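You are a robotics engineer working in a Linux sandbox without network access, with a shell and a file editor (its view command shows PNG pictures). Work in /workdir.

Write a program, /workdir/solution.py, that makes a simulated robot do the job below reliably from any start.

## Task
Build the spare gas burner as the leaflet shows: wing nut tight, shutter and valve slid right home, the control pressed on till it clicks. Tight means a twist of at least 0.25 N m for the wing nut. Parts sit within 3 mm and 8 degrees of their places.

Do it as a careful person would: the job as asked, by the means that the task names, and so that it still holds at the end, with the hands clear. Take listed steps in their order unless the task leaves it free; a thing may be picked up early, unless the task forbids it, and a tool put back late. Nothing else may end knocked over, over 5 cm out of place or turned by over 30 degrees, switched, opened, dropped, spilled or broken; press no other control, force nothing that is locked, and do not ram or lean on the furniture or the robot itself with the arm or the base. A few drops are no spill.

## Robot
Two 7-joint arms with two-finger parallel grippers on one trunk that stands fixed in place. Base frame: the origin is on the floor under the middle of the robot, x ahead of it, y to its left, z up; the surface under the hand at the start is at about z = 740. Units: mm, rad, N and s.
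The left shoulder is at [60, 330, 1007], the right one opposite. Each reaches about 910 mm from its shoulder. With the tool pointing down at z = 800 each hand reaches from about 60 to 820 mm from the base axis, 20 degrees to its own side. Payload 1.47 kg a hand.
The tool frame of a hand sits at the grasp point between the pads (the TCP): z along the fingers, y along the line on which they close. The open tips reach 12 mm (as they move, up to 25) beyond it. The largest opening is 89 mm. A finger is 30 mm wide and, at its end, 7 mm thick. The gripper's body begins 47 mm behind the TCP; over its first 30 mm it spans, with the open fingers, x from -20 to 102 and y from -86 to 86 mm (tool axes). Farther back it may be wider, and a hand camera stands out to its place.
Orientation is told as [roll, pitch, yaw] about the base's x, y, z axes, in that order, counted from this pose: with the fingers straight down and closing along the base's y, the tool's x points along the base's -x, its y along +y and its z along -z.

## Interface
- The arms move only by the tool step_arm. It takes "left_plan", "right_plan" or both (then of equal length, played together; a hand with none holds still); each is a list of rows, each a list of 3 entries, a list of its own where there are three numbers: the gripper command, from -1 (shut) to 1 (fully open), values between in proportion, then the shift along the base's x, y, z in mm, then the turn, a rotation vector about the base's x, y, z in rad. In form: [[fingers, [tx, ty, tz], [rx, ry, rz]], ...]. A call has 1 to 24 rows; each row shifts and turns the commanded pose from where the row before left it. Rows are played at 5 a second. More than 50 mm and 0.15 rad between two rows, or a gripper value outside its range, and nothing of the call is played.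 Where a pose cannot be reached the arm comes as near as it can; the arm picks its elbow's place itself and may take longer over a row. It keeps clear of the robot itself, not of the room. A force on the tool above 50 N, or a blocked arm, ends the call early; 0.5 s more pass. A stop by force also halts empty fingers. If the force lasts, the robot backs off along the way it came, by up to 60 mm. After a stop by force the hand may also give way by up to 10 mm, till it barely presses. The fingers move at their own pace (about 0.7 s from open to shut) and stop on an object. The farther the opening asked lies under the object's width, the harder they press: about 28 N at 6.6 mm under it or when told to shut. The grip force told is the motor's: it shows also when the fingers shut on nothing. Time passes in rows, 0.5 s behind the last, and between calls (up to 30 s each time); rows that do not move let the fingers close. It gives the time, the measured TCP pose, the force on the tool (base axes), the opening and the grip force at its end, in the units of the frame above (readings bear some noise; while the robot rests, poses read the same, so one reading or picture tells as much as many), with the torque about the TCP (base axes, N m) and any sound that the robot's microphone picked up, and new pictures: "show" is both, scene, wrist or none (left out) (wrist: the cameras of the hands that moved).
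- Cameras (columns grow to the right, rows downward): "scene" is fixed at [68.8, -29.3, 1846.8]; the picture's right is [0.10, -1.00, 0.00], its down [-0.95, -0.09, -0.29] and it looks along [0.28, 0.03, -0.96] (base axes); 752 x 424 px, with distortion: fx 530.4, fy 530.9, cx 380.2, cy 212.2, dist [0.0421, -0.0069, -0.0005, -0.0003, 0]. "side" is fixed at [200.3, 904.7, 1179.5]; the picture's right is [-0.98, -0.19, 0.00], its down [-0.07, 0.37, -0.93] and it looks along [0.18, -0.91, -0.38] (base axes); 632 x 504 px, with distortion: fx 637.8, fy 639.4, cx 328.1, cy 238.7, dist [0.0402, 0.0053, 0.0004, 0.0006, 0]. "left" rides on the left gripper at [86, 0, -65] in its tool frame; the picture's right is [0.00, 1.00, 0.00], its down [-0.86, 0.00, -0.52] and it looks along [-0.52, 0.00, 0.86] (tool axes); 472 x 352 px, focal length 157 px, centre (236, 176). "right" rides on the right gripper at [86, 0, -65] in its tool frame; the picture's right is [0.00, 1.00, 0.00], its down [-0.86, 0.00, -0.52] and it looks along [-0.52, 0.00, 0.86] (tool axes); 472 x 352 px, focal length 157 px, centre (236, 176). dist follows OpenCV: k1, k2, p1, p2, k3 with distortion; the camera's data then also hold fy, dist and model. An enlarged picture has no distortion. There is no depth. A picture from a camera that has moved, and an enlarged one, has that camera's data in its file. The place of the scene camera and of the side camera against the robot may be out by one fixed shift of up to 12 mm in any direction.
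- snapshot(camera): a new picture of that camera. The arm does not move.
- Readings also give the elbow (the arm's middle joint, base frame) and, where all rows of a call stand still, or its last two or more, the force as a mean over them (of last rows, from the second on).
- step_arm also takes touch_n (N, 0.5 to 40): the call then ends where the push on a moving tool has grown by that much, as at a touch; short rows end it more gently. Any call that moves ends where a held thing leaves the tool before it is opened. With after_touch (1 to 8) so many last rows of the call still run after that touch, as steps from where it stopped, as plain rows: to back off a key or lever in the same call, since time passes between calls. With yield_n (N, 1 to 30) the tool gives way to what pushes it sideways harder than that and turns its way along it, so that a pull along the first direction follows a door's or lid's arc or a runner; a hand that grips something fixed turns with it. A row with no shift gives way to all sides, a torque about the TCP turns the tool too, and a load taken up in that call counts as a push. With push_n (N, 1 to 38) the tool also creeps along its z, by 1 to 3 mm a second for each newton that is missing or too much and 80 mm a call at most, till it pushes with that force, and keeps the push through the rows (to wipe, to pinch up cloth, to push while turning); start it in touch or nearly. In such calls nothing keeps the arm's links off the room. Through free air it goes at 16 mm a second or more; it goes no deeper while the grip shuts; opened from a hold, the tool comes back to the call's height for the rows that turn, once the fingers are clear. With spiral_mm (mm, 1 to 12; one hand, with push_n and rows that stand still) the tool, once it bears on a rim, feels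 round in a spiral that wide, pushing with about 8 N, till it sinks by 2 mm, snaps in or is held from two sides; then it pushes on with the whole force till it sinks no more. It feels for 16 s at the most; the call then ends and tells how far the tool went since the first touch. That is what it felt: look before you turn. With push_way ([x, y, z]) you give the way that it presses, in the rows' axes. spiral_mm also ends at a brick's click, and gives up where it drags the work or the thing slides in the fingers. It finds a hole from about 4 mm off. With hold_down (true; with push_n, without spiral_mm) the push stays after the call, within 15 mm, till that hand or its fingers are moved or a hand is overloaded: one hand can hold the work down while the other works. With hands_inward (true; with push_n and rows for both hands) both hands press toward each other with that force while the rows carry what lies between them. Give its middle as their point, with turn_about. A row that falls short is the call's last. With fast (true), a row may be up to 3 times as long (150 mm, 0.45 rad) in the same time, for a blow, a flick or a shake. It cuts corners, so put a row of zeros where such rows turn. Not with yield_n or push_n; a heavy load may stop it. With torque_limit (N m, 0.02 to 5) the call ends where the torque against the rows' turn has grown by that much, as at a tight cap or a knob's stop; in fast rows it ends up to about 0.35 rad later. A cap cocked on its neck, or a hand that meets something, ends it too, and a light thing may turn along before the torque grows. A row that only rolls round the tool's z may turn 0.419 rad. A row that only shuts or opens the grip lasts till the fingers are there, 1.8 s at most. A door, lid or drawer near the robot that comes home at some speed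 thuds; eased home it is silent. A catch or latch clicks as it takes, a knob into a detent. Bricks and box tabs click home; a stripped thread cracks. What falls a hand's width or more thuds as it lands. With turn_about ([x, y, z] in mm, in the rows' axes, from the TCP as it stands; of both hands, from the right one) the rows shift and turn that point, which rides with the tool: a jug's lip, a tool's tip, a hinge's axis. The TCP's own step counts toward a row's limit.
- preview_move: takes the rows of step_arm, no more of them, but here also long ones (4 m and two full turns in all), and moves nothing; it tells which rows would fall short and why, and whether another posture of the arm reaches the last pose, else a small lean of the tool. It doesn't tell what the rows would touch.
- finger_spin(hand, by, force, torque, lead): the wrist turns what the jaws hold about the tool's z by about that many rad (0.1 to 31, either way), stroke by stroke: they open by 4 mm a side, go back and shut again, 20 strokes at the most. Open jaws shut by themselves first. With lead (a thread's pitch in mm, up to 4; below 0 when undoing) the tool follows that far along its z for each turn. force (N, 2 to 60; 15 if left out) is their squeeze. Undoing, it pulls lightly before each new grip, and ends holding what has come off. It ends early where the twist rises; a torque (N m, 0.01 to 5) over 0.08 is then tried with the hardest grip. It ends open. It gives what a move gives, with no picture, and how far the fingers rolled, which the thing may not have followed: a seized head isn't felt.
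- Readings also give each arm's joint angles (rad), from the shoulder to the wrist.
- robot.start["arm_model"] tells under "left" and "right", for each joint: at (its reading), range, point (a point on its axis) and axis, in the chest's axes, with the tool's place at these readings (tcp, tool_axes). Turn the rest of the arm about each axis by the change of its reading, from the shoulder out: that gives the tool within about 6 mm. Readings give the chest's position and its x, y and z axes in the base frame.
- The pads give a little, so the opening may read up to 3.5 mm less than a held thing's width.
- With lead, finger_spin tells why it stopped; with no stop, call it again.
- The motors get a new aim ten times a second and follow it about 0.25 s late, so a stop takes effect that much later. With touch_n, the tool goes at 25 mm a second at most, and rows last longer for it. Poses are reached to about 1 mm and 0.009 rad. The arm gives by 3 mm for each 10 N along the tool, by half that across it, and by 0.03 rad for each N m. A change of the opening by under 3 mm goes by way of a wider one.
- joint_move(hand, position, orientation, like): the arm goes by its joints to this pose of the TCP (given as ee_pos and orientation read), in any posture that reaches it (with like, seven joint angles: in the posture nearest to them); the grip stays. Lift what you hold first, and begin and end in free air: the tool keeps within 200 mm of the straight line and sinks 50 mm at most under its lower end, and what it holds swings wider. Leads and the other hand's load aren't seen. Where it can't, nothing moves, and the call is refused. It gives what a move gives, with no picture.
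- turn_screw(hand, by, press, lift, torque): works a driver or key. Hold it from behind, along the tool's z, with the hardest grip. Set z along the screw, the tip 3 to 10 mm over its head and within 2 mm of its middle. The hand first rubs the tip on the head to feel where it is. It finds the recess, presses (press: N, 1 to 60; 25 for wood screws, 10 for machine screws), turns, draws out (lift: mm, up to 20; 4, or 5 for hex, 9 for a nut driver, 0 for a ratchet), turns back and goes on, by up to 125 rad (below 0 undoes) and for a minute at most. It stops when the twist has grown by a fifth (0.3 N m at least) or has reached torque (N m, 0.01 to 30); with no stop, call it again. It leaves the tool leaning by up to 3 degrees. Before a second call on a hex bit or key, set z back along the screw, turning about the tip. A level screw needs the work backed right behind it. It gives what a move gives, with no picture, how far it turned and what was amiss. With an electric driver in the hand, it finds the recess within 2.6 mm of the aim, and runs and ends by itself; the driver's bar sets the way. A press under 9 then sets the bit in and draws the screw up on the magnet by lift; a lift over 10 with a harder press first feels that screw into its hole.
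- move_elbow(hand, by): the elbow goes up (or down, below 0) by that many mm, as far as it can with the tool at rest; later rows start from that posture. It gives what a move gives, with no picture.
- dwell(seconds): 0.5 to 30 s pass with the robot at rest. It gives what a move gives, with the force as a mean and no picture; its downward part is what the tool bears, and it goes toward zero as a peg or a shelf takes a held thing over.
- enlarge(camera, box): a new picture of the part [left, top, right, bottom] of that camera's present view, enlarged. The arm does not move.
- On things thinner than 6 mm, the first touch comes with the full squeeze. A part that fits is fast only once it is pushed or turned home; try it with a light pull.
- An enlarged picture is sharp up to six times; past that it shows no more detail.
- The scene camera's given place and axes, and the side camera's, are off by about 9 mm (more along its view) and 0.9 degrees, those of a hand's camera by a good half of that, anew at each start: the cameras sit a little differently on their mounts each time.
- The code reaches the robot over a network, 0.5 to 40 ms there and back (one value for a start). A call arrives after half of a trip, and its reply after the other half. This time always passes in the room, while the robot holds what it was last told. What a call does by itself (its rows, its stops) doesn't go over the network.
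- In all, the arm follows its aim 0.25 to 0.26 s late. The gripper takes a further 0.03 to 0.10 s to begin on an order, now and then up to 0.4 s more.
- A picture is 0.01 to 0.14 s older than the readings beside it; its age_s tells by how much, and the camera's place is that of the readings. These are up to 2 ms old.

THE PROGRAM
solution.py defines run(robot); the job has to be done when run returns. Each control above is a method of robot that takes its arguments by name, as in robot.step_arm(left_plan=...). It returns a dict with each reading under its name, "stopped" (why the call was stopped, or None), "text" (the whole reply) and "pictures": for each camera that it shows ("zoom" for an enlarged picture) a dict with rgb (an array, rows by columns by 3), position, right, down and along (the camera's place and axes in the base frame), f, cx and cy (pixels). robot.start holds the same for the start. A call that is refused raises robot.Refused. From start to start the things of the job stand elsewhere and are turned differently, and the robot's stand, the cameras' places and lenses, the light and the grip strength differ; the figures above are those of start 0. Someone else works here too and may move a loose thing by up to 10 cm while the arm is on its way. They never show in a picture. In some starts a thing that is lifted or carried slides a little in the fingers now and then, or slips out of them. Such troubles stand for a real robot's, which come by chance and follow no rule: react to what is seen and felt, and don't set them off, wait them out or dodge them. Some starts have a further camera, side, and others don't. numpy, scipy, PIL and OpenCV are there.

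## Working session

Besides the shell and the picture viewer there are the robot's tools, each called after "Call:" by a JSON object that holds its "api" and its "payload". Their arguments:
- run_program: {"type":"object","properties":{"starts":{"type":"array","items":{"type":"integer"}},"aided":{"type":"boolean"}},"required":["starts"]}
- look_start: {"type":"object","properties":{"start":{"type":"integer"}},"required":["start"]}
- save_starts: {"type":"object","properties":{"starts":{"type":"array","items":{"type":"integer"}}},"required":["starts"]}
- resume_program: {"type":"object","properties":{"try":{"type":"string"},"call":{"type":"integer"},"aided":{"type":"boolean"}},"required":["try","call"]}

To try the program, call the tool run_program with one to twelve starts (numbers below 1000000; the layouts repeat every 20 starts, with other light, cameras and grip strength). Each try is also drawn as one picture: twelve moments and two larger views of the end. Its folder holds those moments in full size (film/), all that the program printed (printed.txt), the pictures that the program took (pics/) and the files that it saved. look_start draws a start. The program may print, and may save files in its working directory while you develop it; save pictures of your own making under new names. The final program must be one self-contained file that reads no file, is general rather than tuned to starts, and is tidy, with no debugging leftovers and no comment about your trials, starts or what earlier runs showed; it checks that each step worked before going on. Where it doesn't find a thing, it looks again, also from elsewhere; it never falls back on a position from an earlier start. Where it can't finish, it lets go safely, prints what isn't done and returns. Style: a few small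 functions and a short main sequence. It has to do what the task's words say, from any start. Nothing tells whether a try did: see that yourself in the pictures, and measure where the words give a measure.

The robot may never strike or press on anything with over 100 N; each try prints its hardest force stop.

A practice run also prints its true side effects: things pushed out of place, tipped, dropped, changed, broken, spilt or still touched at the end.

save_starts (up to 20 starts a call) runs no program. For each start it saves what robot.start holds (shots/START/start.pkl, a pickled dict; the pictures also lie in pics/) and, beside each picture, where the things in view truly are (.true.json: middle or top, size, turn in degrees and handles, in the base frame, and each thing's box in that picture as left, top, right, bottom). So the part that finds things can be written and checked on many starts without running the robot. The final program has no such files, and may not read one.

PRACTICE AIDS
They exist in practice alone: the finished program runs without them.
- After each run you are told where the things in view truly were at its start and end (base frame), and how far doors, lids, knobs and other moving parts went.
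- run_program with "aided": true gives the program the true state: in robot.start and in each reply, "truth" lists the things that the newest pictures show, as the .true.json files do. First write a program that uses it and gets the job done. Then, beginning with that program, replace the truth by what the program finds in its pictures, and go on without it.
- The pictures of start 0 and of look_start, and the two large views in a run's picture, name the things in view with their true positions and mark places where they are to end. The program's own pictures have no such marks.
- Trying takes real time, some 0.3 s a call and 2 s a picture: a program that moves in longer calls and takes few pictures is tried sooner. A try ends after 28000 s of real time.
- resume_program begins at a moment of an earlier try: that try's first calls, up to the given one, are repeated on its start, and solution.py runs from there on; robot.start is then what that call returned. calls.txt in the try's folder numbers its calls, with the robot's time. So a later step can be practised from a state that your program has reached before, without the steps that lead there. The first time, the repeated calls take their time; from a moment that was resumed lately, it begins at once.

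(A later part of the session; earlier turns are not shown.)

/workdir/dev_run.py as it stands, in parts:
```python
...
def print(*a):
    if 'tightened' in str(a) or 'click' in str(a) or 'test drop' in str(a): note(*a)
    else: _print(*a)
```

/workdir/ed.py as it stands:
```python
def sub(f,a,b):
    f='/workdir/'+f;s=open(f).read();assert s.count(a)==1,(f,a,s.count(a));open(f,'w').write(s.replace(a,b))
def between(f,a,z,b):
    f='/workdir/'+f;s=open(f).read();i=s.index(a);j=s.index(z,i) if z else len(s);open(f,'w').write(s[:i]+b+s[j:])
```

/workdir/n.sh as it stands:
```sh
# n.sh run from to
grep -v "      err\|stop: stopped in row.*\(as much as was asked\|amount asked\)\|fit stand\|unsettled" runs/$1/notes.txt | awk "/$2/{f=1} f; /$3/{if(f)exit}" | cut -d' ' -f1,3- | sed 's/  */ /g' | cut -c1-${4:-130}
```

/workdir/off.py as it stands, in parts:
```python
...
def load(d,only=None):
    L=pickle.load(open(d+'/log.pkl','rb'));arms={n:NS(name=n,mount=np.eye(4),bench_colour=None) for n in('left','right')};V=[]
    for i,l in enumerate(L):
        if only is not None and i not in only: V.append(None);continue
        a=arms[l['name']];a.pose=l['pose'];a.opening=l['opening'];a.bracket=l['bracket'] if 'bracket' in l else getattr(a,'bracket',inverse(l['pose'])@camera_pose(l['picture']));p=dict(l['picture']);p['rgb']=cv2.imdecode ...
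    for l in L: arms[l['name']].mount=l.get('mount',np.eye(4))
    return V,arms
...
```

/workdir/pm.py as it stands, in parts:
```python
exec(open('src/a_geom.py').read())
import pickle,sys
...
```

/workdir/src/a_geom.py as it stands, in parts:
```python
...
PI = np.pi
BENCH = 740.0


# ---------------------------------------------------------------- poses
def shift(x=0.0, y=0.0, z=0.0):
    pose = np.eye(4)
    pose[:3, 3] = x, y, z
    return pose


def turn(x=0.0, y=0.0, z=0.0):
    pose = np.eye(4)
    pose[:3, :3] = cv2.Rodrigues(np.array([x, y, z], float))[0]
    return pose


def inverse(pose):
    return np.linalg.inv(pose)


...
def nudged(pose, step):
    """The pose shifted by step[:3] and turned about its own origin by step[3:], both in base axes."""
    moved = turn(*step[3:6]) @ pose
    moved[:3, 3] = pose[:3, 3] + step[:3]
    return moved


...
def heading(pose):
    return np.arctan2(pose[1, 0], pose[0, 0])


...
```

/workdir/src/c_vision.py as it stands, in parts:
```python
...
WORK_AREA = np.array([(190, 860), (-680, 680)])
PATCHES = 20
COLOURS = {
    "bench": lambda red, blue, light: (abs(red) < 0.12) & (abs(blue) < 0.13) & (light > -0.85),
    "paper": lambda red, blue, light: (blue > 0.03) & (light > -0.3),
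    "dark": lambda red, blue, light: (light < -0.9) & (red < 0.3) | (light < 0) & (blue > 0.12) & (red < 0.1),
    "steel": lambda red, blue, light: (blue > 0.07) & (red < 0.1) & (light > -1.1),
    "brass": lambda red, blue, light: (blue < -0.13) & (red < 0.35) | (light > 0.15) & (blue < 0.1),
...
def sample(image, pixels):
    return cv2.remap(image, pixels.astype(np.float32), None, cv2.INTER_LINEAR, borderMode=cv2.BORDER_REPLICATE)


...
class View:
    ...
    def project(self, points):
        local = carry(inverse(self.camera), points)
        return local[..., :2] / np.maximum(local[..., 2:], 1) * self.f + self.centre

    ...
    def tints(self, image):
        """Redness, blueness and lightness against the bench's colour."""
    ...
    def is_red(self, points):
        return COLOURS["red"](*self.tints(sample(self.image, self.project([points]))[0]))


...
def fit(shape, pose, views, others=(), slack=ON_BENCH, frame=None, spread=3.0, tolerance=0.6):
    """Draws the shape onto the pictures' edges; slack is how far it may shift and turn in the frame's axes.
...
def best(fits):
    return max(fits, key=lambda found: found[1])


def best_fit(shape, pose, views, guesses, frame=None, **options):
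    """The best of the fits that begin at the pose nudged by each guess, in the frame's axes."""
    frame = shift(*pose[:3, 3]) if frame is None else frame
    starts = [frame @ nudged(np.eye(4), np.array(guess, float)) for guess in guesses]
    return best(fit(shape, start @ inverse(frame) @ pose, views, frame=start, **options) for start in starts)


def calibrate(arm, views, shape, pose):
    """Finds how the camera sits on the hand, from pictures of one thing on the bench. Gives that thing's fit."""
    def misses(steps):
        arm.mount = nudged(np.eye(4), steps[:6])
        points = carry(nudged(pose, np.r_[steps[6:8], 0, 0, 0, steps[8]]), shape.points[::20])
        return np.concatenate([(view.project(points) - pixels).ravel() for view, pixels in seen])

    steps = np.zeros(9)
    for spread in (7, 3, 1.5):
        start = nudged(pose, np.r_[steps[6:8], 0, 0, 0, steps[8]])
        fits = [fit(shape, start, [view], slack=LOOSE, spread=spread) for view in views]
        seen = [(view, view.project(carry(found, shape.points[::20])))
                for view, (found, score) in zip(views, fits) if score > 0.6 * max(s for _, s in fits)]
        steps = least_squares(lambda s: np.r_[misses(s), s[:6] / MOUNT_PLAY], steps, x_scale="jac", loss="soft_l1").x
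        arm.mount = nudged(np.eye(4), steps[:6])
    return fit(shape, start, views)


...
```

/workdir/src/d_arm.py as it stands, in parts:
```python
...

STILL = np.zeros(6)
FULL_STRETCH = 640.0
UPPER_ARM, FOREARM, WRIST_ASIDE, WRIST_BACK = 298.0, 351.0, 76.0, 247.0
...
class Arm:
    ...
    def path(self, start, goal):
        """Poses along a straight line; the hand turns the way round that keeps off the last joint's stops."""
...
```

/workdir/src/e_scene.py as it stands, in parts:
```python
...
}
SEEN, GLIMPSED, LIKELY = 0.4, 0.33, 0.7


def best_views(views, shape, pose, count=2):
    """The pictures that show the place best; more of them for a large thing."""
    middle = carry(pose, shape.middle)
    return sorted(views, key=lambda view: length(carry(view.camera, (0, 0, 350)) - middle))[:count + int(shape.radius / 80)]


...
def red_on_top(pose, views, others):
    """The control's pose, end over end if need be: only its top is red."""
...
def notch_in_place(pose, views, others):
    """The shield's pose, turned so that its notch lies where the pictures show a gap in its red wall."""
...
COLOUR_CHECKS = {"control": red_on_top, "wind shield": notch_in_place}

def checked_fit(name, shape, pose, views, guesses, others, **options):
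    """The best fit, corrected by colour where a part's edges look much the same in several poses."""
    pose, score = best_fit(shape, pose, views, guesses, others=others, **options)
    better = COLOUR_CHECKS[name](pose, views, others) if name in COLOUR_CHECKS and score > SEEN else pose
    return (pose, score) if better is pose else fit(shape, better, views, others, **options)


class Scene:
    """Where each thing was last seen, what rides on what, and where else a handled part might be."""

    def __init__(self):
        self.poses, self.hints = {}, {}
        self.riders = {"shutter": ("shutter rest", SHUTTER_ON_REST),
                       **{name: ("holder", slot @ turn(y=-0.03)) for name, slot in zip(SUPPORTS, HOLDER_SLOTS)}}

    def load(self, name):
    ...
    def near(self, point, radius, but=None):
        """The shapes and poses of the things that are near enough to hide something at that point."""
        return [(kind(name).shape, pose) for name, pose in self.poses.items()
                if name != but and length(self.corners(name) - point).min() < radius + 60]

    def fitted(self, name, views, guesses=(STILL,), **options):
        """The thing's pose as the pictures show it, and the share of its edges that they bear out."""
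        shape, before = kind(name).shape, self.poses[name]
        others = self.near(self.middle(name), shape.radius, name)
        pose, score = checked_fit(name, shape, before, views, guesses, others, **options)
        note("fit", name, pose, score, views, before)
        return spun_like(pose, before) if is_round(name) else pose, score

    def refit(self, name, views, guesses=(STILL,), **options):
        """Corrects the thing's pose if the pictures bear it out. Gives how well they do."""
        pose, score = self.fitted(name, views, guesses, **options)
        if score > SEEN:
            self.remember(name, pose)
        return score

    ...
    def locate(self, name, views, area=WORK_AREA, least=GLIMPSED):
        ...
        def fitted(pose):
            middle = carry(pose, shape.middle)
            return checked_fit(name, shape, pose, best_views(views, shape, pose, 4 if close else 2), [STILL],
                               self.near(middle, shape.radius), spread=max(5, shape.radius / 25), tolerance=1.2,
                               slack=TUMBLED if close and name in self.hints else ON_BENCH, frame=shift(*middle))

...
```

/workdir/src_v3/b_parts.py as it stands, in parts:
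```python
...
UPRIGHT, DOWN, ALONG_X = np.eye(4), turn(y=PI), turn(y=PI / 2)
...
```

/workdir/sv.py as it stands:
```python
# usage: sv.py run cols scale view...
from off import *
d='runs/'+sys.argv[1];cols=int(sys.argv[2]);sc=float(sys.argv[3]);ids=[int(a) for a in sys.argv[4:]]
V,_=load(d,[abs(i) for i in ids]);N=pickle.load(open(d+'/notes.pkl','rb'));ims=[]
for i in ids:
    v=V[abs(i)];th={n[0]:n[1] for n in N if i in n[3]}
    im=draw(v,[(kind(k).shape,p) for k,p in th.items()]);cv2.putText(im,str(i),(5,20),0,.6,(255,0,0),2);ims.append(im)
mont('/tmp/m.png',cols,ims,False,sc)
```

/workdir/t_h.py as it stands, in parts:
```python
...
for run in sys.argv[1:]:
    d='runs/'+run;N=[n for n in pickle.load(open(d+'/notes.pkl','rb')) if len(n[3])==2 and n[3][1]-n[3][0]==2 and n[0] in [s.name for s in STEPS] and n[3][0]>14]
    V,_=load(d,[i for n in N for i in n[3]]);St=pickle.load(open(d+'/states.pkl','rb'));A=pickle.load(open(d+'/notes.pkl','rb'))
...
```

Call:
{"api": "run_program", "payload": {"starts": [212,213,214,215,216,217,218,219,221,224,225,205]}}

```text
start 212: the program ran to its end; ended at 1423 s after 1008 calls; force stops 0; side effects: none; picture: runs/024_start212/film.png
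truly, at the start (base frame, mm): burner stand middle [508.0, -53.0, 798.0], turned -85.0 degrees; drip pan middle [336.0, -483.0, 747.0], turned -94.0 degrees; burner casting middle [317.0, -26.0, 760.0], turned -84.0 degrees; flame ring middle [476.0, -308.0, 749.0], turned -124.0 degrees; burner cap middle [550.0, -529.0, 747.0], turned -147.0 degrees; wind shield middle [490.0, 280.0, 770.0], turned 69.0 degrees; gas valve middle [333.0, -282.0, 769.0], turned -86.0 degrees; air shutter middle [325.0, -163.0, 761.0], turned -12.0 degrees; pot support middle [332.0, 246.0, 793.0], turned 171.0 degrees; pot support middle [325.0, 202.0, 793.0], turned 171.0 degrees; pot support middle [318.0, 159.0, 793.0], turned 171.0 degrees; pot support middle [311.0, 115.0, 793.0], turned 171.0 degrees; wing nut middle [394.0, -329.0, 749.0], turned 85.0 degrees; gas control middle [289.0, -361.0, 749.0], turned -63.0 degrees; leaflet middle [757.0, -2.0, 873.0], turned -93.0 degrees; shutter rest middle [325.0, -163.0, 745.0], turned -102.0 degrees
truly, at the end (base frame, mm): burner stand middle [508.0, -53.0, 798.0], turned -85.0 degrees; drip pan middle [504.0, -2.0, 787.0], turned -32.0 degrees; burner casting middle [507.0, -50.0, 803.0], turned -86.0 degrees; flame ring middle [504.0, -1.0, 824.0], turned -40.0 degrees; burner cap middle [504.0, -2.0, 840.0], turned -99.0 degrees; wind shield middle [503.0, -1.0, 810.0], turned -85.0 degrees; gas valve middle [516.0, -152.0, 809.0], turned -84.0 degrees; air shutter middle [513.0, -125.0, 808.0], turned -175.0 degrees; pot support middle [449.0, -67.0, 827.0], turned -130.0 degrees; pot support middle [439.0, 52.0, 827.0], turned 140.0 degrees; pot support middle [559.0, 62.0, 827.0], turned 50.0 degrees; pot support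 middle [568.0, -57.0, 827.0], turned -40.0 degrees; wing nut middle [504.0, -2.0, 856.0], turned 51.0 degrees; gas control middle [516.0, -152.0, 836.0], turned -103.0 degrees
  return _methods._mean(a, axis=axis, dtype=dtype,
  ret = ret.dtype.type(ret / rcount)
  ret = um.true_divide(
control: it is not where it was seen before
control: it is not where it was seen before
control: it is not where it was seen before
control: it is not where it was seen before
control: it is not where it was seen before
control: it is not where it was seen before
calls 1008 real 1579 cpu 187

start 213: the program ran to its end; ended at 1059 s after 825 calls; force stops 0; side effects: none; picture: runs/024_start213/film.png
truly, at the start (base frame, mm): burner stand middle [500.0, 53.0, 798.0], turned 90.0 degrees; drip pan middle [310.0, -329.0, 747.0], turned -99.0 degrees; burner casting middle [330.0, 175.0, 760.0], turned -85.0 degrees; flame ring middle [499.0, -175.0, 749.0], turned 7.0 degrees; burner cap middle [540.0, -351.0, 747.0], turned -48.0 degrees; wind shield middle [556.0, 387.0, 770.0], turned 143.0 degrees; gas valve middle [358.0, -10.0, 769.0], turned -98.0 degrees; air shutter middle [298.0, 43.0, 761.0], turned 19.0 degrees; pot support middle [352.0, 441.0, 793.0], turned -178.0 degrees; pot support middle [353.0, 397.0, 793.0], turned -178.0 degrees; pot support middle [354.0, 353.0, 793.0], turned -178.0 degrees; pot support middle [355.0, 309.0, 793.0], turned -178.0 degrees; wing nut middle [347.0, -108.0, 749.0], turned -170.0 degrees; gas control middle [370.0, -173.0, 749.0], turned -10.0 degrees; support holder middle [345.0, 374.0, 760.0], turned -88.0 degrees; shutter rest middle [298.0, 43.0, 745.0], turned -71.0 degrees
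truly, at the end (base frame, mm): burner stand middle [500.0, 53.0, 798.0], turned 90.0 degrees; drip pan middle [500.0, 2.0, 787.0], turned -106.0 degrees; burner casting middle [501.0, 51.0, 803.0], turned 90.0 degrees; flame ring middle [501.0, 3.0, 824.0], turned 31.0 degrees; burner cap middle [500.0, 3.0, 840.0], turned -15.0 degrees; wind shield middle [501.0, 2.0, 810.0], turned 90.0 degrees; gas valve middle [501.0, 153.0, 809.0], turned 90.0 degrees; air shutter middle [500.0, 127.0, 808.0], turned 78.0 degrees; pot support middle [560.0, 63.0, 827.0], turned 45.0 degrees; pot support middle [559.0, -58.0, 827.0], turned -45.0 degrees; pot support middle [440.0, -57.0, 827.0], turned -135.0 degrees; pot support middle [440.0, 63.0, 827.0], turned 135.0 degrees; wing nut middle [500.0, 3.0, 856.0], turned -139.0 degrees; gas control middle [501.0, 153.0, 836.0], turned 56.0 degrees; support holder middle [344.0, 375.0, 760.0], turned -89.0 degrees
pot support 4: it slipped out of the fingers
calls 825 real 1323 cpu 139

start 214: the program ran to its end; ended at 908 s after 670 calls; force stops 0; side effects: none; picture: runs/024_start214/film.png
truly, at the start (base frame, mm): burner stand middle [502.0, 40.0, 798.0], turned -88.0 degrees; drip pan middle [291.0, -339.0, 747.0], turned -93.0 degrees; burner casting middle [320.0, 120.0, 760.0], turned -72.0 degrees; flame ring middle [489.0, -207.0, 749.0], turned 174.0 degrees; burner cap middle [465.0, -409.0, 747.0], turned 111.0 degrees; wind shield middle [476.0, 324.0, 770.0], turned 178.0 degrees; gas valve middle [381.0, -217.0, 769.0], turned 139.0 degrees; air shutter middle [303.0, -108.0, 761.0], turned 7.0 degrees; pot support middle [343.0, 427.0, 793.0], turned 180.0 degrees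; pot support middle [343.0, 383.0, 793.0], turned 180.0 degrees; pot support middle [343.0, 339.0, 793.0], turned 180.0 degrees; pot support middle [343.0, 295.0, 793.0], turned 180.0 degrees; wing nut middle [419.0, -300.0, 749.0], turned 110.0 degrees; gas control middle [364.0, -123.0, 749.0], turned -72.0 degrees; shutter rest middle [303.0, -108.0, 745.0], turned -83.0 degrees; support holder middle [334.0, 361.0, 760.0], turned -90.0 degrees
truly, at the end (base frame, mm): burner stand middle [502.0, 40.0, 798.0], turned -88.0 degrees; drip pan middle [499.0, 90.0, 787.0], turned -115.0 degrees; burner casting middle [502.0, 43.0, 803.0], turned -88.0 degrees; flame ring middle [501.0, 91.0, 824.0], turned -154.0 degrees; burner cap middle [500.0, 91.0, 840.0], turned 162.0 degrees; wind shield middle [500.0, 89.0, 810.0], turned -87.0 degrees; gas valve middle [507.0, -59.0, 809.0], turned -88.0 degrees; air shutter middle [505.0, -32.0, 808.0], turned -175.0 degrees; pot support middle [443.0, 27.0, 828.0], turned -133.0 degrees; pot support middle [438.0, 148.0, 827.0], turned 137.0 degrees; pot support middle [558.0, 153.0, 827.0], turned 47.0 degrees; pot support middle [563.0, 33.0, 827.0], turned -43.0 degrees; wing nut middle [500.0, 90.0, 856.0], turned -129.0 degrees; gas control middle [507.0, -60.0, 836.0], turned -3.0 degrees; support holder middle [332.0, 361.0, 760.0], turned -90.0 degrees
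wing nut: it is not on the stud
wind shield: the fingers met something
calls 670 real 1249 cpu 136

start 215: the program ran to its end; ended at 980 s after 728 calls; force stops 0; side effects: none; picture: runs/024_start215/film.png
truly, at the start (base frame, mm): burner stand middle [545.0, -69.0, 798.0], turned -91.0 degrees; drip pan middle [373.0, -443.0, 747.0], turned -157.0 degrees; burner casting middle [338.0, 28.0, 760.0], turned -94.0 degrees; flame ring middle [597.0, -283.0, 749.0], turned -112.0 degrees; burner cap middle [552.0, -511.0, 747.0], turned -149.0 degrees; wind shield middle [588.0, 215.0, 770.0], turned 170.0 degrees; gas valve middle [401.0, -184.0, 769.0], turned -90.0 degrees; air shutter middle [399.0, -107.0, 761.0], turned 24.0 degrees; pot support middle [356.0, 295.0, 793.0], turned 171.0 degrees; pot support middle [349.0, 252.0, 793.0], turned 171.0 degrees; pot support middle [342.0, 209.0, 793.0], turned 171.0 degrees; pot support middle [335.0, 165.0, 793.0], turned 171.0 degrees; wing nut middle [483.0, -311.0, 749.0], turned -78.0 degrees; gas control middle [359.0, -262.0, 749.0], turned -34.0 degrees; shutter rest middle [399.0, -107.0, 745.0], turned -66.0 degrees; support holder middle [337.0, 232.0, 760.0], turned -99.0 degrees
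truly, at the end (base frame, mm): burner stand middle [545.0, -69.0, 798.0], turned -91.0 degrees; drip pan middle [545.0, -18.0, 787.0], turned -98.0 degrees; burner casting middle [545.0, -66.0, 803.0], turned -92.0 degrees; flame ring middle [546.0, -17.0, 824.0], turned -82.0 degrees; burner cap middle [546.0, -17.0, 840.0], turned -75.0 degrees; wind shield middle [546.0, -18.0, 810.0], turned -91.0 degrees; gas valve middle [543.0, -168.0, 809.0], turned -91.0 degrees; air shutter middle [543.0, -141.0, 808.0], turned 179.0 degrees; pot support middle [485.0, -77.0, 827.0], turned -136.0 degrees; pot support middle [487.0, 43.0, 827.0], turned 134.0 degrees; pot support middle [607.0, 41.0, 827.0], turned 44.0 degrees; pot support middle [605.0, -79.0, 827.0], turned -46.0 degrees; wing nut middle [546.0, -18.0, 856.0], turned 52.0 degrees; gas control middle [543.0, -168.0, 836.0], turned 40.0 degrees; support holder middle [335.0, 232.0, 760.0], turned -99.0 degrees
cap: it slipped out of the fingers
wind shield: it slid in the fingers
control: it slipped out of the fingers
calls 728 real 1298 cpu 136

start 216: the program ran to its end; ended at 837 s after 622 calls; force stops 0; side effects: none; picture: runs/024_start216/film.png
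truly, at the start (base frame, mm): burner stand middle [515.0, 111.0, 798.0], turned -88.0 degrees; drip pan middle [416.0, -394.0, 747.0], turned 176.0 degrees; burner casting middle [280.0, 157.0, 760.0], turned -91.0 degrees; flame ring middle [597.0, -264.0, 749.0], turned -111.0 degrees; burner cap middle [592.0, -385.0, 747.0], turned -112.0 degrees; wind shield middle [526.0, 411.0, 770.0], turned -64.0 degrees; gas valve middle [370.0, 5.0, 769.0], turned -68.0 degrees; air shutter middle [318.0, -70.0, 761.0], turned 18.0 degrees; pot support middle [347.0, 485.0, 793.0], turned 172.0 degrees; pot support middle [341.0, 441.0, 793.0], turned 172.0 degrees; pot support middle [335.0, 398.0, 793.0], turned 172.0 degrees; pot support middle [329.0, 354.0, 793.0], turned 172.0 degrees; wing nut middle [351.0, -128.0, 749.0], turned -149.0 degrees; gas control middle [427.0, -133.0, 749.0], turned 158.0 degrees; shutter rest middle [318.0, -70.0, 745.0], turned -72.0 degrees; support holder middle [329.0, 421.0, 760.0], turned -98.0 degrees
truly, at the end (base frame, mm): burner stand middle [515.0, 111.0, 798.0], turned -88.0 degrees; drip pan middle [513.0, 161.0, 787.0], turned -47.0 degrees; burner casting middle [515.0, 113.0, 803.0], turned -89.0 degrees; flame ring middle [515.0, 162.0, 824.0], turned -33.0 degrees; burner cap middle [514.0, 162.0, 840.0], turned -52.0 degrees; wind shield middle [513.0, 162.0, 810.0], turned -88.0 degrees; gas valve middle [519.0, 12.0, 809.0], turned -89.0 degrees; air shutter middle [517.0, 38.0, 808.0], turned -74.0 degrees; pot support middle [456.0, 100.0, 827.0], turned -133.0 degrees; pot support middle [452.0, 220.0, 827.0], turned 137.0 degrees; pot support middle [572.0, 223.0, 827.0], turned 47.0 degrees; pot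 support middle [576.0, 103.0, 827.0], turned -43.0 degrees; wing nut middle [514.0, 161.0, 856.0], turned -136.0 degrees; gas control middle [519.0, 11.0, 836.0], turned -144.0 degrees; support holder middle [328.0, 420.0, 760.0], turned -98.0 degrees
calls 622 real 1154 cpu 119

start 217: the program ran to its end; ended at 989 s after 773 calls; force stops 0; side effects: none; picture: runs/024_start217/film.png
truly, at the start (base frame, mm): burner stand middle [543.0, 12.0, 798.0], turned -83.0 degrees; drip pan middle [416.0, -484.0, 747.0], turned -13.0 degrees; burner casting middle [329.0, 136.0, 760.0], turned -92.0 degrees; flame ring middle [665.0, -260.0, 749.0], turned 172.0 degrees; burner cap middle [588.0, -447.0, 747.0], turned 18.0 degrees; wind shield middle [574.0, 297.0, 770.0], turned -45.0 degrees; gas valve middle [511.0, -200.0, 769.0], turned -102.0 degrees; air shutter middle [396.0, -134.0, 761.0], turned 0.0 degrees; pot support middle [361.0, 395.0, 793.0], turned -170.0 degrees; pot support middle [368.0, 352.0, 793.0], turned -170.0 degrees; pot support middle [375.0, 308.0, 793.0], turned -170.0 degrees; pot support middle [383.0, 265.0, 793.0], turned -170.0 degrees; wing nut middle [584.0, -234.0, 749.0], turned 85.0 degrees; gas control middle [416.0, -348.0, 749.0], turned -2.0 degrees; support holder middle [363.0, 329.0, 760.0], turned -80.0 degrees; shutter rest middle [396.0, -134.0, 745.0], turned -90.0 degrees
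truly, at the end (base frame, mm): burner stand middle [543.0, 12.0, 798.0], turned -83.0 degrees; drip pan middle [536.0, 63.0, 787.0], turned -3.0 degrees; burner casting middle [542.0, 15.0, 803.0], turned -83.0 degrees; flame ring middle [537.0, 63.0, 824.0], turned -67.0 degrees; burner cap middle [537.0, 63.0, 840.0], turned 69.0 degrees; wind shield middle [537.0, 63.0, 810.0], turned -83.0 degrees; gas valve middle [556.0, -86.0, 809.0], turned -83.0 degrees; air shutter middle [552.0, -60.0, 808.0], turned -172.0 degrees; pot support middle [485.0, -5.0, 827.0], turned -128.0 degrees; pot support middle [469.0, 114.0, 827.0], turned 142.0 degrees; pot support middle [588.0, 129.0, 827.0], turned 52.0 degrees; pot support middle [604.0, 11.0, 827.0], turned -38.0 degrees; wing nut middle [536.0, 62.0, 856.0], turned 55.0 degrees; gas control middle [556.0, -87.0, 836.0], turned -9.0 degrees; support holder middle [361.0, 329.0, 760.0], turned -81.0 degrees
flame ring: it slipped out of the fingers
control: it slipped out of the fingers
calls 773 real 1308 cpu 129

start 218: the program ran to its end; ended at 976 s after 700 calls; force stops 0; side effects: none; picture: runs/024_start218/film.png
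truly, at the start (base frame, mm): burner stand middle [542.0, 68.0, 798.0], turned -96.0 degrees; drip pan middle [381.0, -287.0, 747.0], turned -74.0 degrees; burner casting middle [361.0, 148.0, 760.0], turned 78.0 degrees; flame ring middle [598.0, -188.0, 749.0], turned -79.0 degrees; burner cap middle [588.0, -336.0, 747.0], turned 99.0 degrees; wind shield middle [628.0, 460.0, 770.0], turned 35.0 degrees; gas valve middle [347.0, -90.0, 769.0], turned 0.0 degrees; air shutter middle [370.0, -22.0, 761.0], turned -17.0 degrees; pot support middle [361.0, 450.0, 793.0], turned -175.0 degrees; pot support middle [364.0, 406.0, 793.0], turned -175.0 degrees; pot support middle [368.0, 362.0, 793.0], turned -175.0 degrees; pot support middle [372.0, 319.0, 793.0], turned -175.0 degrees; wing nut middle [486.0, -155.0, 749.0], turned -21.0 degrees; gas control middle [408.0, -147.0, 749.0], turned 104.0 degrees; support holder middle [357.0, 384.0, 760.0], turned -85.0 degrees; shutter rest middle [370.0, -22.0, 745.0], turned -107.0 degrees
truly, at the end (base frame, mm): burner stand middle [542.0, 68.0, 798.0], turned -96.0 degrees; drip pan middle [548.0, 118.0, 787.0], turned 54.0 degrees; burner casting middle [543.0, 69.0, 803.0], turned -95.0 degrees; flame ring middle [547.0, 117.0, 824.0], turned -104.0 degrees; burner cap middle [548.0, 119.0, 840.0], turned 123.0 degrees; wind shield middle [548.0, 118.0, 810.0], turned -96.0 degrees; gas valve middle [532.0, -31.0, 809.0], turned -95.0 degrees; air shutter middle [535.0, -5.0, 808.0], turned 155.0 degrees; pot support middle [482.0, 65.0, 827.0], turned -141.0 degrees; pot support middle [494.0, 184.0, 827.0], turned 129.0 degrees; pot support middle [613.0, 172.0, 827.0], turned 39.0 degrees; pot support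 middle [601.0, 53.0, 827.0], turned -51.0 degrees; wing nut middle [547.0, 118.0, 856.0], turned -141.0 degrees; gas control middle [532.0, -32.0, 836.0], turned 150.0 degrees; support holder middle [356.0, 384.0, 760.0], turned -85.0 degrees
flame ring: it is not where it was seen before
pot support 2: it slipped out of the fingers
calls 700 real 1249 cpu 130

start 219: the program ran to its end; ended at 841 s after 607 calls; force stops 0; side effects: none; picture: runs/024_start219/film.png
truly, at the start (base frame, mm): burner stand middle [627.0, 32.0, 798.0], turned -86.0 degrees; drip pan middle [435.0, -357.0, 747.0], turned 180.0 degrees; burner casting middle [438.0, 128.0, 760.0], turned -85.0 degrees; flame ring middle [721.0, -207.0, 749.0], turned 88.0 degrees; burner cap middle [515.0, -204.0, 747.0], turned -13.0 degrees; wind shield middle [732.0, 363.0, 770.0], turned -7.0 degrees; gas valve middle [455.0, -82.0, 769.0], turned 14.0 degrees; air shutter middle [464.0, -2.0, 761.0], turned -6.0 degrees; pot support middle [450.0, 453.0, 793.0], turned -155.0 degrees; pot support middle [469.0, 413.0, 793.0], turned -155.0 degrees; pot support middle [488.0, 374.0, 793.0], turned -155.0 degrees; pot support middle [507.0, 334.0, 793.0], turned -155.0 degrees; wing nut middle [584.0, -333.0, 749.0], turned -70.0 degrees; gas control middle [425.0, -168.0, 749.0], turned -10.0 degrees; shutter rest middle [464.0, -2.0, 745.0], turned -96.0 degrees; support holder middle [471.0, 390.0, 760.0], turned -65.0 degrees
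truly, at the end (base frame, mm): burner stand middle [627.0, 32.0, 798.0], turned -86.0 degrees; drip pan middle [624.0, 82.0, 787.0], turned 155.0 degrees; burner casting middle [627.0, 34.0, 803.0], turned -86.0 degrees; flame ring middle [622.0, 83.0, 824.0], turned -167.0 degrees; burner cap middle [624.0, 83.0, 840.0], turned 13.0 degrees; wind shield middle [623.0, 82.0, 810.0], turned -86.0 degrees; gas valve middle [634.0, -67.0, 809.0], turned -86.0 degrees; air shutter middle [632.0, -41.0, 808.0], turned -139.0 degrees; pot support middle [568.0, 18.0, 827.0], turned -131.0 degrees; pot support middle [559.0, 138.0, 827.0], turned 139.0 degrees; pot support middle [679.0, 146.0, 827.0], turned 49.0 degrees; pot support middle [688.0, 27.0, 827.0], turned -41.0 degrees; wing nut middle [623.0, 82.0, 856.0], turned 53.0 degrees; gas control middle [634.0, -68.0, 836.0], turned 39.0 degrees; support holder middle [469.0, 389.0, 760.0], turned -65.0 degrees
calls 607 real 1160 cpu 118

start 221: the program ran to its end; ended at 848 s after 649 calls; force stops 0; side effects: none; picture: runs/024_start221/film.png
truly, at the start (base frame, mm): burner stand middle [623.0, -32.0, 798.0], turned -87.0 degrees; drip pan middle [492.0, -460.0, 747.0], turned -73.0 degrees; burner casting middle [425.0, 7.0, 760.0], turned -90.0 degrees; flame ring middle [606.0, -239.0, 749.0], turned 0.0 degrees; burner cap middle [647.0, -459.0, 747.0], turned -143.0 degrees; wind shield middle [739.0, 269.0, 770.0], turned -35.0 degrees; gas valve middle [468.0, -219.0, 769.0], turned 60.0 degrees; air shutter middle [454.0, -139.0, 761.0], turned 6.0 degrees; pot support middle [469.0, 315.0, 793.0], turned -166.0 degrees; pot support middle [480.0, 272.0, 793.0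], turned -166.0 degrees; pot support middle [491.0, 230.0, 793.0], turned -166.0 degrees; pot support middle [502.0, 187.0, 793.0], turned -166.0 degrees; wing nut middle [672.0, -362.0, 749.0], turned -158.0 degrees; gas control middle [412.0, -295.0, 749.0], turned -65.0 degrees; shutter rest middle [454.0, -139.0, 745.0], turned -84.0 degrees; support holder middle [477.0, 249.0, 760.0], turned -76.0 degrees
truly, at the end (base frame, mm): burner stand middle [623.0, -32.0, 798.0], turned -87.0 degrees; drip pan middle [621.0, 18.0, 787.0], turned -81.0 degrees; burner casting middle [623.0, -29.0, 803.0], turned -87.0 degrees; flame ring middle [621.0, 19.0, 824.0], turned 70.0 degrees; burner cap middle [620.0, 18.0, 840.0], turned -73.0 degrees; wind shield middle [621.0, 18.0, 810.0], turned -87.0 degrees; gas valve middle [629.0, -131.0, 809.0], turned -87.0 degrees; air shutter middle [626.0, -104.0, 808.0], turned -177.0 degrees; pot support middle [564.0, -45.0, 827.0], turned -132.0 degrees; pot support middle [557.0, 75.0, 827.0], turned 138.0 degrees; pot support middle [677.0, 82.0, 827.0], turned 48.0 degrees; pot support middle [684.0, -38.0, 828.0], turned -42.0 degrees; wing nut middle [620.0, 18.0, 856.0], turned -130.0 degrees; gas control middle [629.0, -132.0, 836.0], turned 11.0 degrees; support holder middle [476.0, 248.0, 760.0], turned -76.0 degrees
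calls 649 real 1219 cpu 121

start 224: the program ran to its end; ended at 883 s after 693 calls; force stops 0; side effects: none; picture: runs/024_start224/film.png
truly, at the start (base frame, mm): burner stand middle [551.0, 66.0, 798.0], turned -98.0 degrees; drip pan middle [419.0, -384.0, 747.0], turned 2.0 degrees; burner casting middle [330.0, 120.0, 760.0], turned -91.0 degrees; flame ring middle [598.0, -170.0, 749.0], turned -91.0 degrees; burner cap middle [573.0, -332.0, 747.0], turned 10.0 degrees; wind shield middle [556.0, 373.0, 770.0], turned 38.0 degrees; gas valve middle [405.0, -146.0, 769.0], turned -121.0 degrees; air shutter middle [344.0, -24.0, 761.0], turned -38.0 degrees; pot support middle [335.0, 395.0, 793.0], turned -175.0 degrees; pot support middle [339.0, 352.0, 793.0], turned -175.0 degrees; pot support middle [343.0, 308.0, 793.0], turned -175.0 degrees; pot support middle [346.0, 264.0, 793.0], turned -175.0 degrees; wing nut middle [393.0, -225.0, 749.0], turned 17.0 degrees; gas control middle [339.0, -139.0, 749.0], turned -74.0 degrees; shutter rest middle [344.0, -24.0, 745.0], turned -128.0 degrees; support holder middle [332.0, 329.0, 760.0], turned -85.0 degrees
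truly, at the end (base frame, mm): burner stand middle [551.0, 66.0, 798.0], turned -98.0 degrees; drip pan middle [558.0, 116.0, 787.0], turned 131.0 degrees; burner casting middle [551.0, 68.0, 803.0], turned -98.0 degrees; flame ring middle [559.0, 117.0, 824.0], turned -12.0 degrees; burner cap middle [558.0, 117.0, 840.0], turned 66.0 degrees; wind shield middle [559.0, 116.0, 810.0], turned -98.0 degrees; gas valve middle [538.0, -32.0, 809.0], turned -98.0 degrees; air shutter middle [541.0, -6.0, 808.0], turned -107.0 degrees; pot support middle [490.0, 66.0, 827.0], turned -143.0 degrees; pot support middle [507.0, 184.0, 827.0], turned 127.0 degrees; pot support middle [626.0, 167.0, 827.0], turned 37.0 degrees; pot support middle [609.0, 49.0, 827.0], turned -53.0 degrees; wing nut middle [558.0, 116.0, 856.0], turned 51.0 degrees; gas control middle [538.0, -32.0, 836.0], turned -24.0 degrees; support holder middle [332.0, 328.0, 760.0], turned -85.0 degrees
calls 693 real 1229 cpu 120

start 225: the program ran to its end; ended at 1223 s after 910 calls; force stops 0; side effects: none; picture: runs/024_start225/film.png
truly, at the start (base frame, mm): burner stand middle [474.0, 3.0, 798.0], turned -86.0 degrees; drip pan middle [339.0, -344.0, 747.0], turned 1.0 degrees; burner casting middle [308.0, 75.0, 760.0], turned -91.0 degrees; flame ring middle [547.0, -257.0, 749.0], turned 3.0 degrees; burner cap middle [478.0, -399.0, 747.0], turned 171.0 degrees; wind shield middle [537.0, 381.0, 770.0], turned -105.0 degrees; gas valve middle [356.0, -203.0, 769.0], turned -102.0 degrees; air shutter middle [313.0, -99.0, 761.0], turned -33.0 degrees; pot support middle [295.0, 366.0, 793.0], turned -159.0 degrees; pot support middle [311.0, 325.0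, 793.0], turned -159.0 degrees; pot support middle [327.0, 284.0, 793.0], turned -159.0 degrees; pot support middle [342.0, 243.0, 793.0], turned -159.0 degrees; wing nut middle [468.0, -195.0, 749.0], turned 151.0 degrees; gas control middle [276.0, -237.0, 749.0], turned -111.0 degrees; support holder middle [311.0, 301.0, 760.0], turned -69.0 degrees; shutter rest middle [313.0, -99.0, 745.0], turned -123.0 degrees
truly, at the end (base frame, mm): burner stand middle [474.0, 3.0, 798.0], turned -86.0 degrees; drip pan middle [470.0, 55.0, 787.0], turned 22.0 degrees; burner casting middle [474.0, 6.0, 803.0], turned -86.0 degrees; flame ring middle [470.0, 55.0, 824.0], turned 79.0 degrees; burner cap middle [470.0, 54.0, 840.0], turned -140.0 degrees; wind shield middle [470.0, 55.0, 810.0], turned -86.0 degrees; gas valve middle [482.0, -96.0, 809.0], turned -86.0 degrees; air shutter middle [479.0, -69.0, 808.0], turned -121.0 degrees; pot support middle [415.0, -11.0, 827.0], turned -131.0 degrees; pot support middle [405.0, 109.0, 827.0], turned 139.0 degrees; pot support middle [525.0, 118.0, 827.0], turned 49.0 degrees; pot support middle [534.0, -1.0, 827.0], turned -41.0 degrees; wing nut middle [470.0, 54.0, 856.0], turned -135.0 degrees; gas control middle [482.0, -96.0, 836.0], turned -111.0 degrees; support holder middle [309.0, 301.0, 760.0], turned -69.0 degrees
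wind shield: the fingers did not close on it as they should
valve: it slipped out of the fingers
  return _methods._mean(a, axis=axis, dtype=dtype,
  ret = ret.dtype.type(ret / rcount)
  ret = um.true_divide(
control: the left arm did not get where it was sent
calls 910 real 1390 cpu 167

start 205: the program ran to its end; ended at 1218 s after 946 calls; force stops 0; side effects: none; picture: runs/024_start205/film.png
truly, at the start (base frame, mm): burner stand middle [474.0, 3.0, 798.0], turned -86.0 degrees; drip pan middle [339.0, -344.0, 747.0], turned 1.0 degrees; burner casting middle [308.0, 75.0, 760.0], turned -91.0 degrees; flame ring middle [547.0, -257.0, 749.0], turned 3.0 degrees; burner cap middle [478.0, -399.0, 747.0], turned 171.0 degrees; wind shield middle [537.0, 381.0, 770.0], turned -105.0 degrees; gas valve middle [356.0, -203.0, 769.0], turned -102.0 degrees; air shutter middle [313.0, -99.0, 761.0], turned -33.0 degrees; pot support middle [295.0, 366.0, 793.0], turned -159.0 degrees; pot support middle [311.0, 325.0, 793.0], turned -159.0 degrees; pot support middle [327.0, 284.0, 793.0], turned -159.0 degrees; pot support middle [342.0, 243.0, 793.0], turned -159.0 degrees; wing nut middle [468.0, -195.0, 749.0], turned 151.0 degrees; gas control middle [276.0, -237.0, 749.0], turned -111.0 degrees; shutter rest middle [313.0, -99.0, 745.0], turned -123.0 degrees; support holder middle [311.0, 301.0, 760.0], turned -69.0 degrees
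truly, at the end (base frame, mm): burner stand middle [474.0, 3.0, 798.0], turned -86.0 degrees; drip pan middle [469.0, 53.0, 787.0], turned -164.0 degrees; burner casting middle [474.0, 6.0, 803.0], turned -85.0 degrees; flame ring middle [470.0, 55.0, 824.0], turned 32.0 degrees; burner cap middle [470.0, 55.0, 840.0], turned -168.0 degrees; wind shield middle [469.0, 53.0, 810.0], turned -86.0 degrees; gas valve middle [481.0, -96.0, 809.0], turned -86.0 degrees; air shutter middle [479.0, -69.0, 808.0], turned -41.0 degrees; pot support middle [415.0, -11.0, 827.0], turned -131.0 degrees; pot support middle [405.0, 109.0, 827.0], turned 139.0 degrees; pot support middle [525.0, 118.0, 827.0], turned 49.0 degrees; pot support middle [534.0, -1.0, 827.0], turned -41.0 degrees; wing nut middle [470.0, 54.0, 856.0], turned -134.0 degrees; gas control middle [481.0, -96.0, 836.0], turned -9.0 degrees; support holder middle [308.0, 299.0, 760.0], turned -69.0 degrees
drip pan: the fingers met something
  return _methods._mean(a, axis=axis, dtype=dtype,
  ret = ret.dtype.type(ret / rcount)
  ret = um.true_divide(
control: the left arm did not get where it was sent
control: it slipped out of the fingers
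calls 946 real 1394 cpu 153
```

```bash
cd /workdir && python - <<'E'
from ed import *
sub('src/c_vision.py','''        return COLOURS["red"](*self.tints(sample(self.image, self.project([points]))[0]))
''','''        red, green, _ = sample(self.image, self.project([points]))[0].T + 6
        return red > 1.5 * green
''')
from off import *
import off
for d in sorted(glob.glob('runs/02[34]_*')):
    N=[n for n in pickle.load(open(d+'/notes.pkl','rb')) if n[0] in COLOUR_CHECKS and len(n[3])==1 and n[2]>.5]
    V,_=load(d,[n[3][0] for n in N]);o=[];c=''
    for name,pose,score,ids,old in N:
        v=[V[ids[0]]]
        if name=='control': c+=''.join('u' if red_on_top(p,v,[])[2,2]>.5 else 'D' for p in (pose,pose@shift(z=18.1)@DOWN)).replace('uu','.')
        elif len(o)<2: o.append(max(abs(int(np.degrees(heading(inverse(pose)@notch_in_place(pose@turn(z=a),v,[]))))) for a in (0,.2,1)))
    print(d[-3:],o,c,end=' | ')
E
echo; sh n.sh 024_start214 "plan wing nut" "plan wind" 150 | grep -B6 -A8 TROUBLE; python st.py 024;  grep DROP runs/024*/notes.txt | cut -c15-100
```

```text
200 [1, 1] .... | 201 [1, 1] .......... | 202 [1, 1] ................ | 203 [1, 1] .......... | 204 [1, 1] .... | 205 [75, 75]  | 206 [1, 1] .......... | 207 [1, 1] .... | 208 [1, 1] .... | 209 [1, 1] ................ | 210 [1, 1] .... | 211 [0, 0] .............. | 205 [1, 1] ..DDDD..DDDDDDDDDD................... | 212 [0, 0] ............................ | 213 [0, 0] ............. | 214 [1, 0] .......... | 215 [1, 1] .DD..... | 216 [0, 0] .... | 217 [1, 1] ............. | 218 [1, 1] .... | 219 [1, 1] .......... | 221 [1, 1] .......... | 224 [1, 1] .......... | 225 [1, 1] ..DDDD.... | 
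266 stroke 3.35 112.77 [-0.2 -0.7 4.0] 0.07 4.30
266 tighten []
269 fit wing nut [50] 0.75 [499.6 90.2 851.9] moved [0.0 -0.0 -0.4 | 0.0 0.0 -1.2]
275 stroke 3.32 111.91 [0.7 0.2 -0.2] 0.03 4.30
275 tighten []
278 fit wing nut [51] 0.37 [499.6 90.2 850.1] moved [0.0 -0.0 -1.3 | 0.0 -0.0 6.5]
278 TROUBLE it is not on the stud
278 SETBACK wing nut it is not on the stud
298 locate wing nut 0.70 0.69 [500.1 90.3 860.4] [-0.0 0.0 1.0] 52
298 plan wing nut left 0 0.13 0.75 0.00 stand
302 fit wing nut [56] 0.84 [500.2 90.4 851.1] moved [-0.0 0.1 -0.0 | 0.0 0.0 -0.3]
307 grip 17.00 [-0.1 0.1 0.1] [0.178, 0.215, 0.34, 2.054, -0.105, 0.887, -1.026] -1.10
309 after [0.2 0.1 -4.8 | -0.1 -0.3 0.0] [-0.4 -0.9 -0.7] True
310 fit wing nut [57] 0.85 [499.9 90.3 851.6] moved [-0.0 -0.0 -0.0 | -0.0 0.0 -0.0]
310 fit wing nut [57] 0.85 [499.8 90.1 851.6] moved [-0.1 -0.3 -0.1 | -1.2 0.3 -0.1]
drip pan 52 . . . . . . . . 75/74/74 . 1
casting 58/59/54 . 58/58/58/60 . . . . . . . . .
flame ring . 4/4/4/6/5 . . . . . . . 2 3/3 .
cap . . . 22 . 8 . . . 21/8/10 21 .
wing nut . . . 7 . . . . . . . .
wind shield . . . . . . . . . . . 7
shutter . . . . . 21 . . . . . .
valve 1 1/13 1 1 0 0/12/12 1 1 1 6/1 1 1/2/0
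control 1/0/10/10/11/9/10/9 1/9 10/10/9/10/10 10/10/11 . . 9/9/9/10 . 10/10/12 9/8/10 9/9/10 .
pot support 1 . . 25 . . . 24 . . . . .
pot support 2 . . . . 24 . . 26/26/26/25/26 25 . . .
pot support 3 . 25 . 24 . . 25 . . 24 25 .
pot support 4 . 25 1/27/27/28 . . . . 24 . 25 . .
205 carried control [94] 0.95 [12.8 -13.5 -1.5 | 128.2 126.2 -1.3]
225 carried drip pan [15] 0.89 [0.3 -0.4 -6.8 | -1.7 -1.8 -0.3]
225 carried control [113] 0.93 [12.5 -12.9 -3.2 | -128.9 -125.4 1.0]
205/notes.txt:611 825.4 DROP at [397.1, -282.8, 808.4] 0.00  []
213/notes.txt:664 863.4 DROP at [475.6, 217.0, 925.6] 0.00  []
215/notes.txt:221 310.6 DROP at [549.4, -301.2, 840.4] 0.00  []
215/notes.txt:542 735.7 DROP at [358.3, -262.0, 797.4] 0.00  []
217/notes.txt:193 274.1 DROP at [593.9, -93.2, 864.6] 0.00  []
217/notes.txt:548 711.1 DROP at [536.5, -126.8, 887.0] 0.00  []
218/notes.txt:558 796.4 DROP at [368.8, 361.8, 877.1] 0.00  []
225/notes.txt:495 671.7 DROP at [482.0, -118.3, 907.5] 0.00  []
```

```bash
cd /workdir && sh n.sh 024_start215 "plan control" "carried" 150; sh n.sh 024_start215 "plan wind" "plan shutter" 150;  python sv.py 024_start214 3 1 49 50 51; cp /tmp/m.png /tmp/m1.png
```

```text
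521 plan control right 0 0.00 0.04 0.00 stand
525 fit control [93] 0.97 [358.2 -262.0 740.0] moved [0.4 0.2 -0.0 | -0.0 -0.0 -1.2]
535 grip 31.50 [-0.1 -0.6 -0.3] [0.284, -0.077, -0.065, 2.833, 0.007, 0.387, -0.098] -0.10
537 TROUBLE it slid in the fingers
538 fit control [94] 0.58 [355.3 -265.0 785.8] moved [-2.9 -3.1 15.8 | 49.6 -155.3 0.3]
539 fit control [95] 0.82 [359.0 -259.2 741.3] moved [0.9 2.7 -28.7 | -1.3 8.7 2.7]
540 stop: stopped in row 1 (right hand): the held thing left the tool; the commanded pose is now the measured one
542 DROP at [358.3, -262.0, 797.4] 0.00 []
542 SETBACK control it slipped out of the fingers
560 locate control 0.96 0.86 [359.8 -259.0 750.6] [0.0 0.0 1.0] 96
560 plan control right 0 0.70 0.74 0.00 stand
564 fit control [100] 0.95 [359.9 -258.6 741.5] moved [0.1 0.4 -0.0 | -0.0 -0.0 -7.1]
569 grip 32.00 [-0.4 0.5 0.2] [0.176, -0.082, 0.061, 2.838, 0.019, 0.372, -0.216] -0.21
573 carried 31.00 [-0.2 -0.1 -0.7] [0.243, 0.223, 0.086, 2.023, -0.028, 0.895, -1.203] -1.22
392 plan wind shield left 6 0.02 0.09 0.00 stand
400 fit wind shield [66] 0.97 [586.8 215.3 740.0] moved [-1.5 -0.2 -0.0 | -0.0 -0.0 -1.1]
407 grip 4.60 [0.1 -1.4 -0.5] [-0.101, 0.646, 0.305, 1.639, -0.241, 0.892, -0.916] -1.06
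409 TROUBLE it slid in the fingers
409 SETBACK wind shield it slid in the fingers
427 locate wind shield 0.90 0.86 [593.4 215.3 769.8] [-0.0 -0.0 1.0] 67
427 plan wind shield left 7 0.08 0.06 0.00 stand
432 fit wind shield [71] 0.91 [593.0 216.2 739.7] moved [-0.6 0.9 0.0 | 0.0 0.0 -0.1]
438 grip 4.90 [0.0 -0.7 0.2] [-0.255, 0.775, 0.602, 1.534, -0.492, 0.986, -1.237] -1.52
442 carried 5.10 [0.0 -0.3 -1.7] [0.073, 0.393, 0.504, 1.768, -0.218, 1.031, 0.63] 0.48
443 fit wind shield [72] 0.91 [545.6 -15.8 835.2] moved [-0.3 1.8 -0.2 | 1.0 0.1 -0.5]
446 after [0.3 0.3 -0.4 | -0.1 -0.1 0.1] [0.1 0.1 -2.0] True
447 fit wind shield [74] 0.90 [545.2 -18.5 780.5] moved [-0.0 -0.0 0.0 | -0.0 0.0 -0.0]
447 fit wind shield [74] 0.90 [545.1 -18.5 780.4] moved [-0.1 -0.1 0.0 | -0.1 0.0 -0.0]
452 fit wind shield [75, 77] 0.90 [545.5 -18.7 780.2] moved [0.3 -0.2 -0.3 | -0.1 -0.2 -0.1]
452 fit wind shield [75, 77] 0.90 [545.5 -18.7 780.2] moved [0.4 -0.2 -0.3 | -0.1 -0.2 -0.1]
452 seated wind shield [0.5 -0.3 0.2] 0.17
452 plan shutter right 1 1.64 0.10 0.00 stand
```

View /tmp/m1.png

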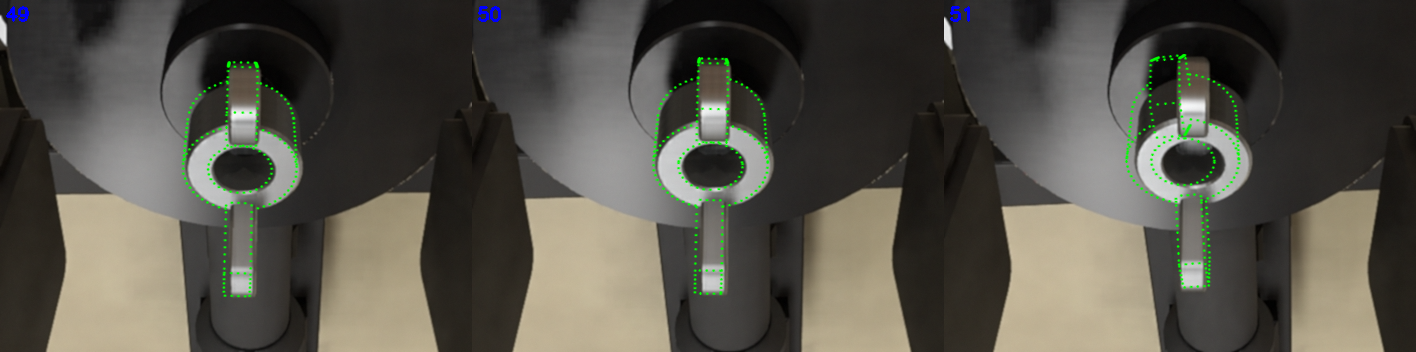

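```bash
cd /workdir && cat > /tmp/e.py <<'E'
import sys;sys.path.insert(0,'/workdir')
from ed import *
between('src/e_scene.py','def checked_fit','class Scene','')
between('src/c_vision.py','def best_fit','def calibrate','''def best_fit(shape, pose, views, others, guesses=(STILL,), frame=None, check=None, **options):
    """The best of the fits that begin at the pose nudged by each guess, in the frame's axes.

    A check may put it right by colour, where a part's edges look much the same in several poses.
    """
    frame = shift(*pose[:3, 3]) if frame is None else frame
    starts = [frame @ nudged(np.eye(4), np.array(guess, float)) for guess in guesses]
    found, score = best(fit(shape, start @ inverse(frame) @ pose, views, others, frame=start, **options) for start in starts)
    better = check(found, views, others) if check and score > SEEN else found
    return (found, score) if better is found else fit(shape, better, views, others, **options)


''')
sub('src/e_scene.py','SEEN, GLIMPSED, LIKELY = 0.4, 0.33, 0.7\n','')
sub('src/c_vision.py','PATCHES = 20\n','PATCHES = 20\nSEEN, GLIMPSED, LIKELY = 0.4, 0.33, 0.7\n')
sub('src/d_arm.py','STILL = np.zeros(6)\n','')
sub('src/a_geom.py','BENCH = 740.0\n','BENCH = 740.0\nSTILL = np.zeros(6)\n')
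sub('src/e_scene.py','checked_fit(name, shape, before, views, guesses, others, **options)','best_fit(shape, before, views, others, guesses, **options)')
sub('src/e_scene.py','pose, score = self.fitted(name, views, guesses, **options)','pose, score = self.fitted(name, views, guesses, check=COLOUR_CHECKS.get(name), **options)')
sub('src/e_scene.py','''checked_fit(name, shape, pose, best_views(views, shape, pose, 4 if close else 2), [STILL],
                               self.near(middle, shape.radius), spread=max(5, shape.radius / 25), tolerance=1.2,
                               slack''','''best_fit(shape, pose, best_views(views, shape, pose, 4 if close else 2), self.near(middle, shape.radius),
                            check=COLOUR_CHECKS.get(name), spread=max(5, shape.radius / 25), tolerance=1.2,
                            slack''')
E
python /tmp/e.py; N=1 python t_i.py control 022_start145 022_start149; DROPS="['drip pan','casting','flame ring','cap','wind shield']" SPAN="(0.05,.8)" sh b.sh 6
```

```text
145 control 0.96 0.87 [ 304. -219.  751.] [-0. -0.  1.] 223
149 control 0.85 0.82 [ 475. -144.  748.] [-0.3  0.  -1. ] 187
149 wing nut 0.83 0.49 [414. -98. 748.] [-0.2  1.   0. ] 187
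```

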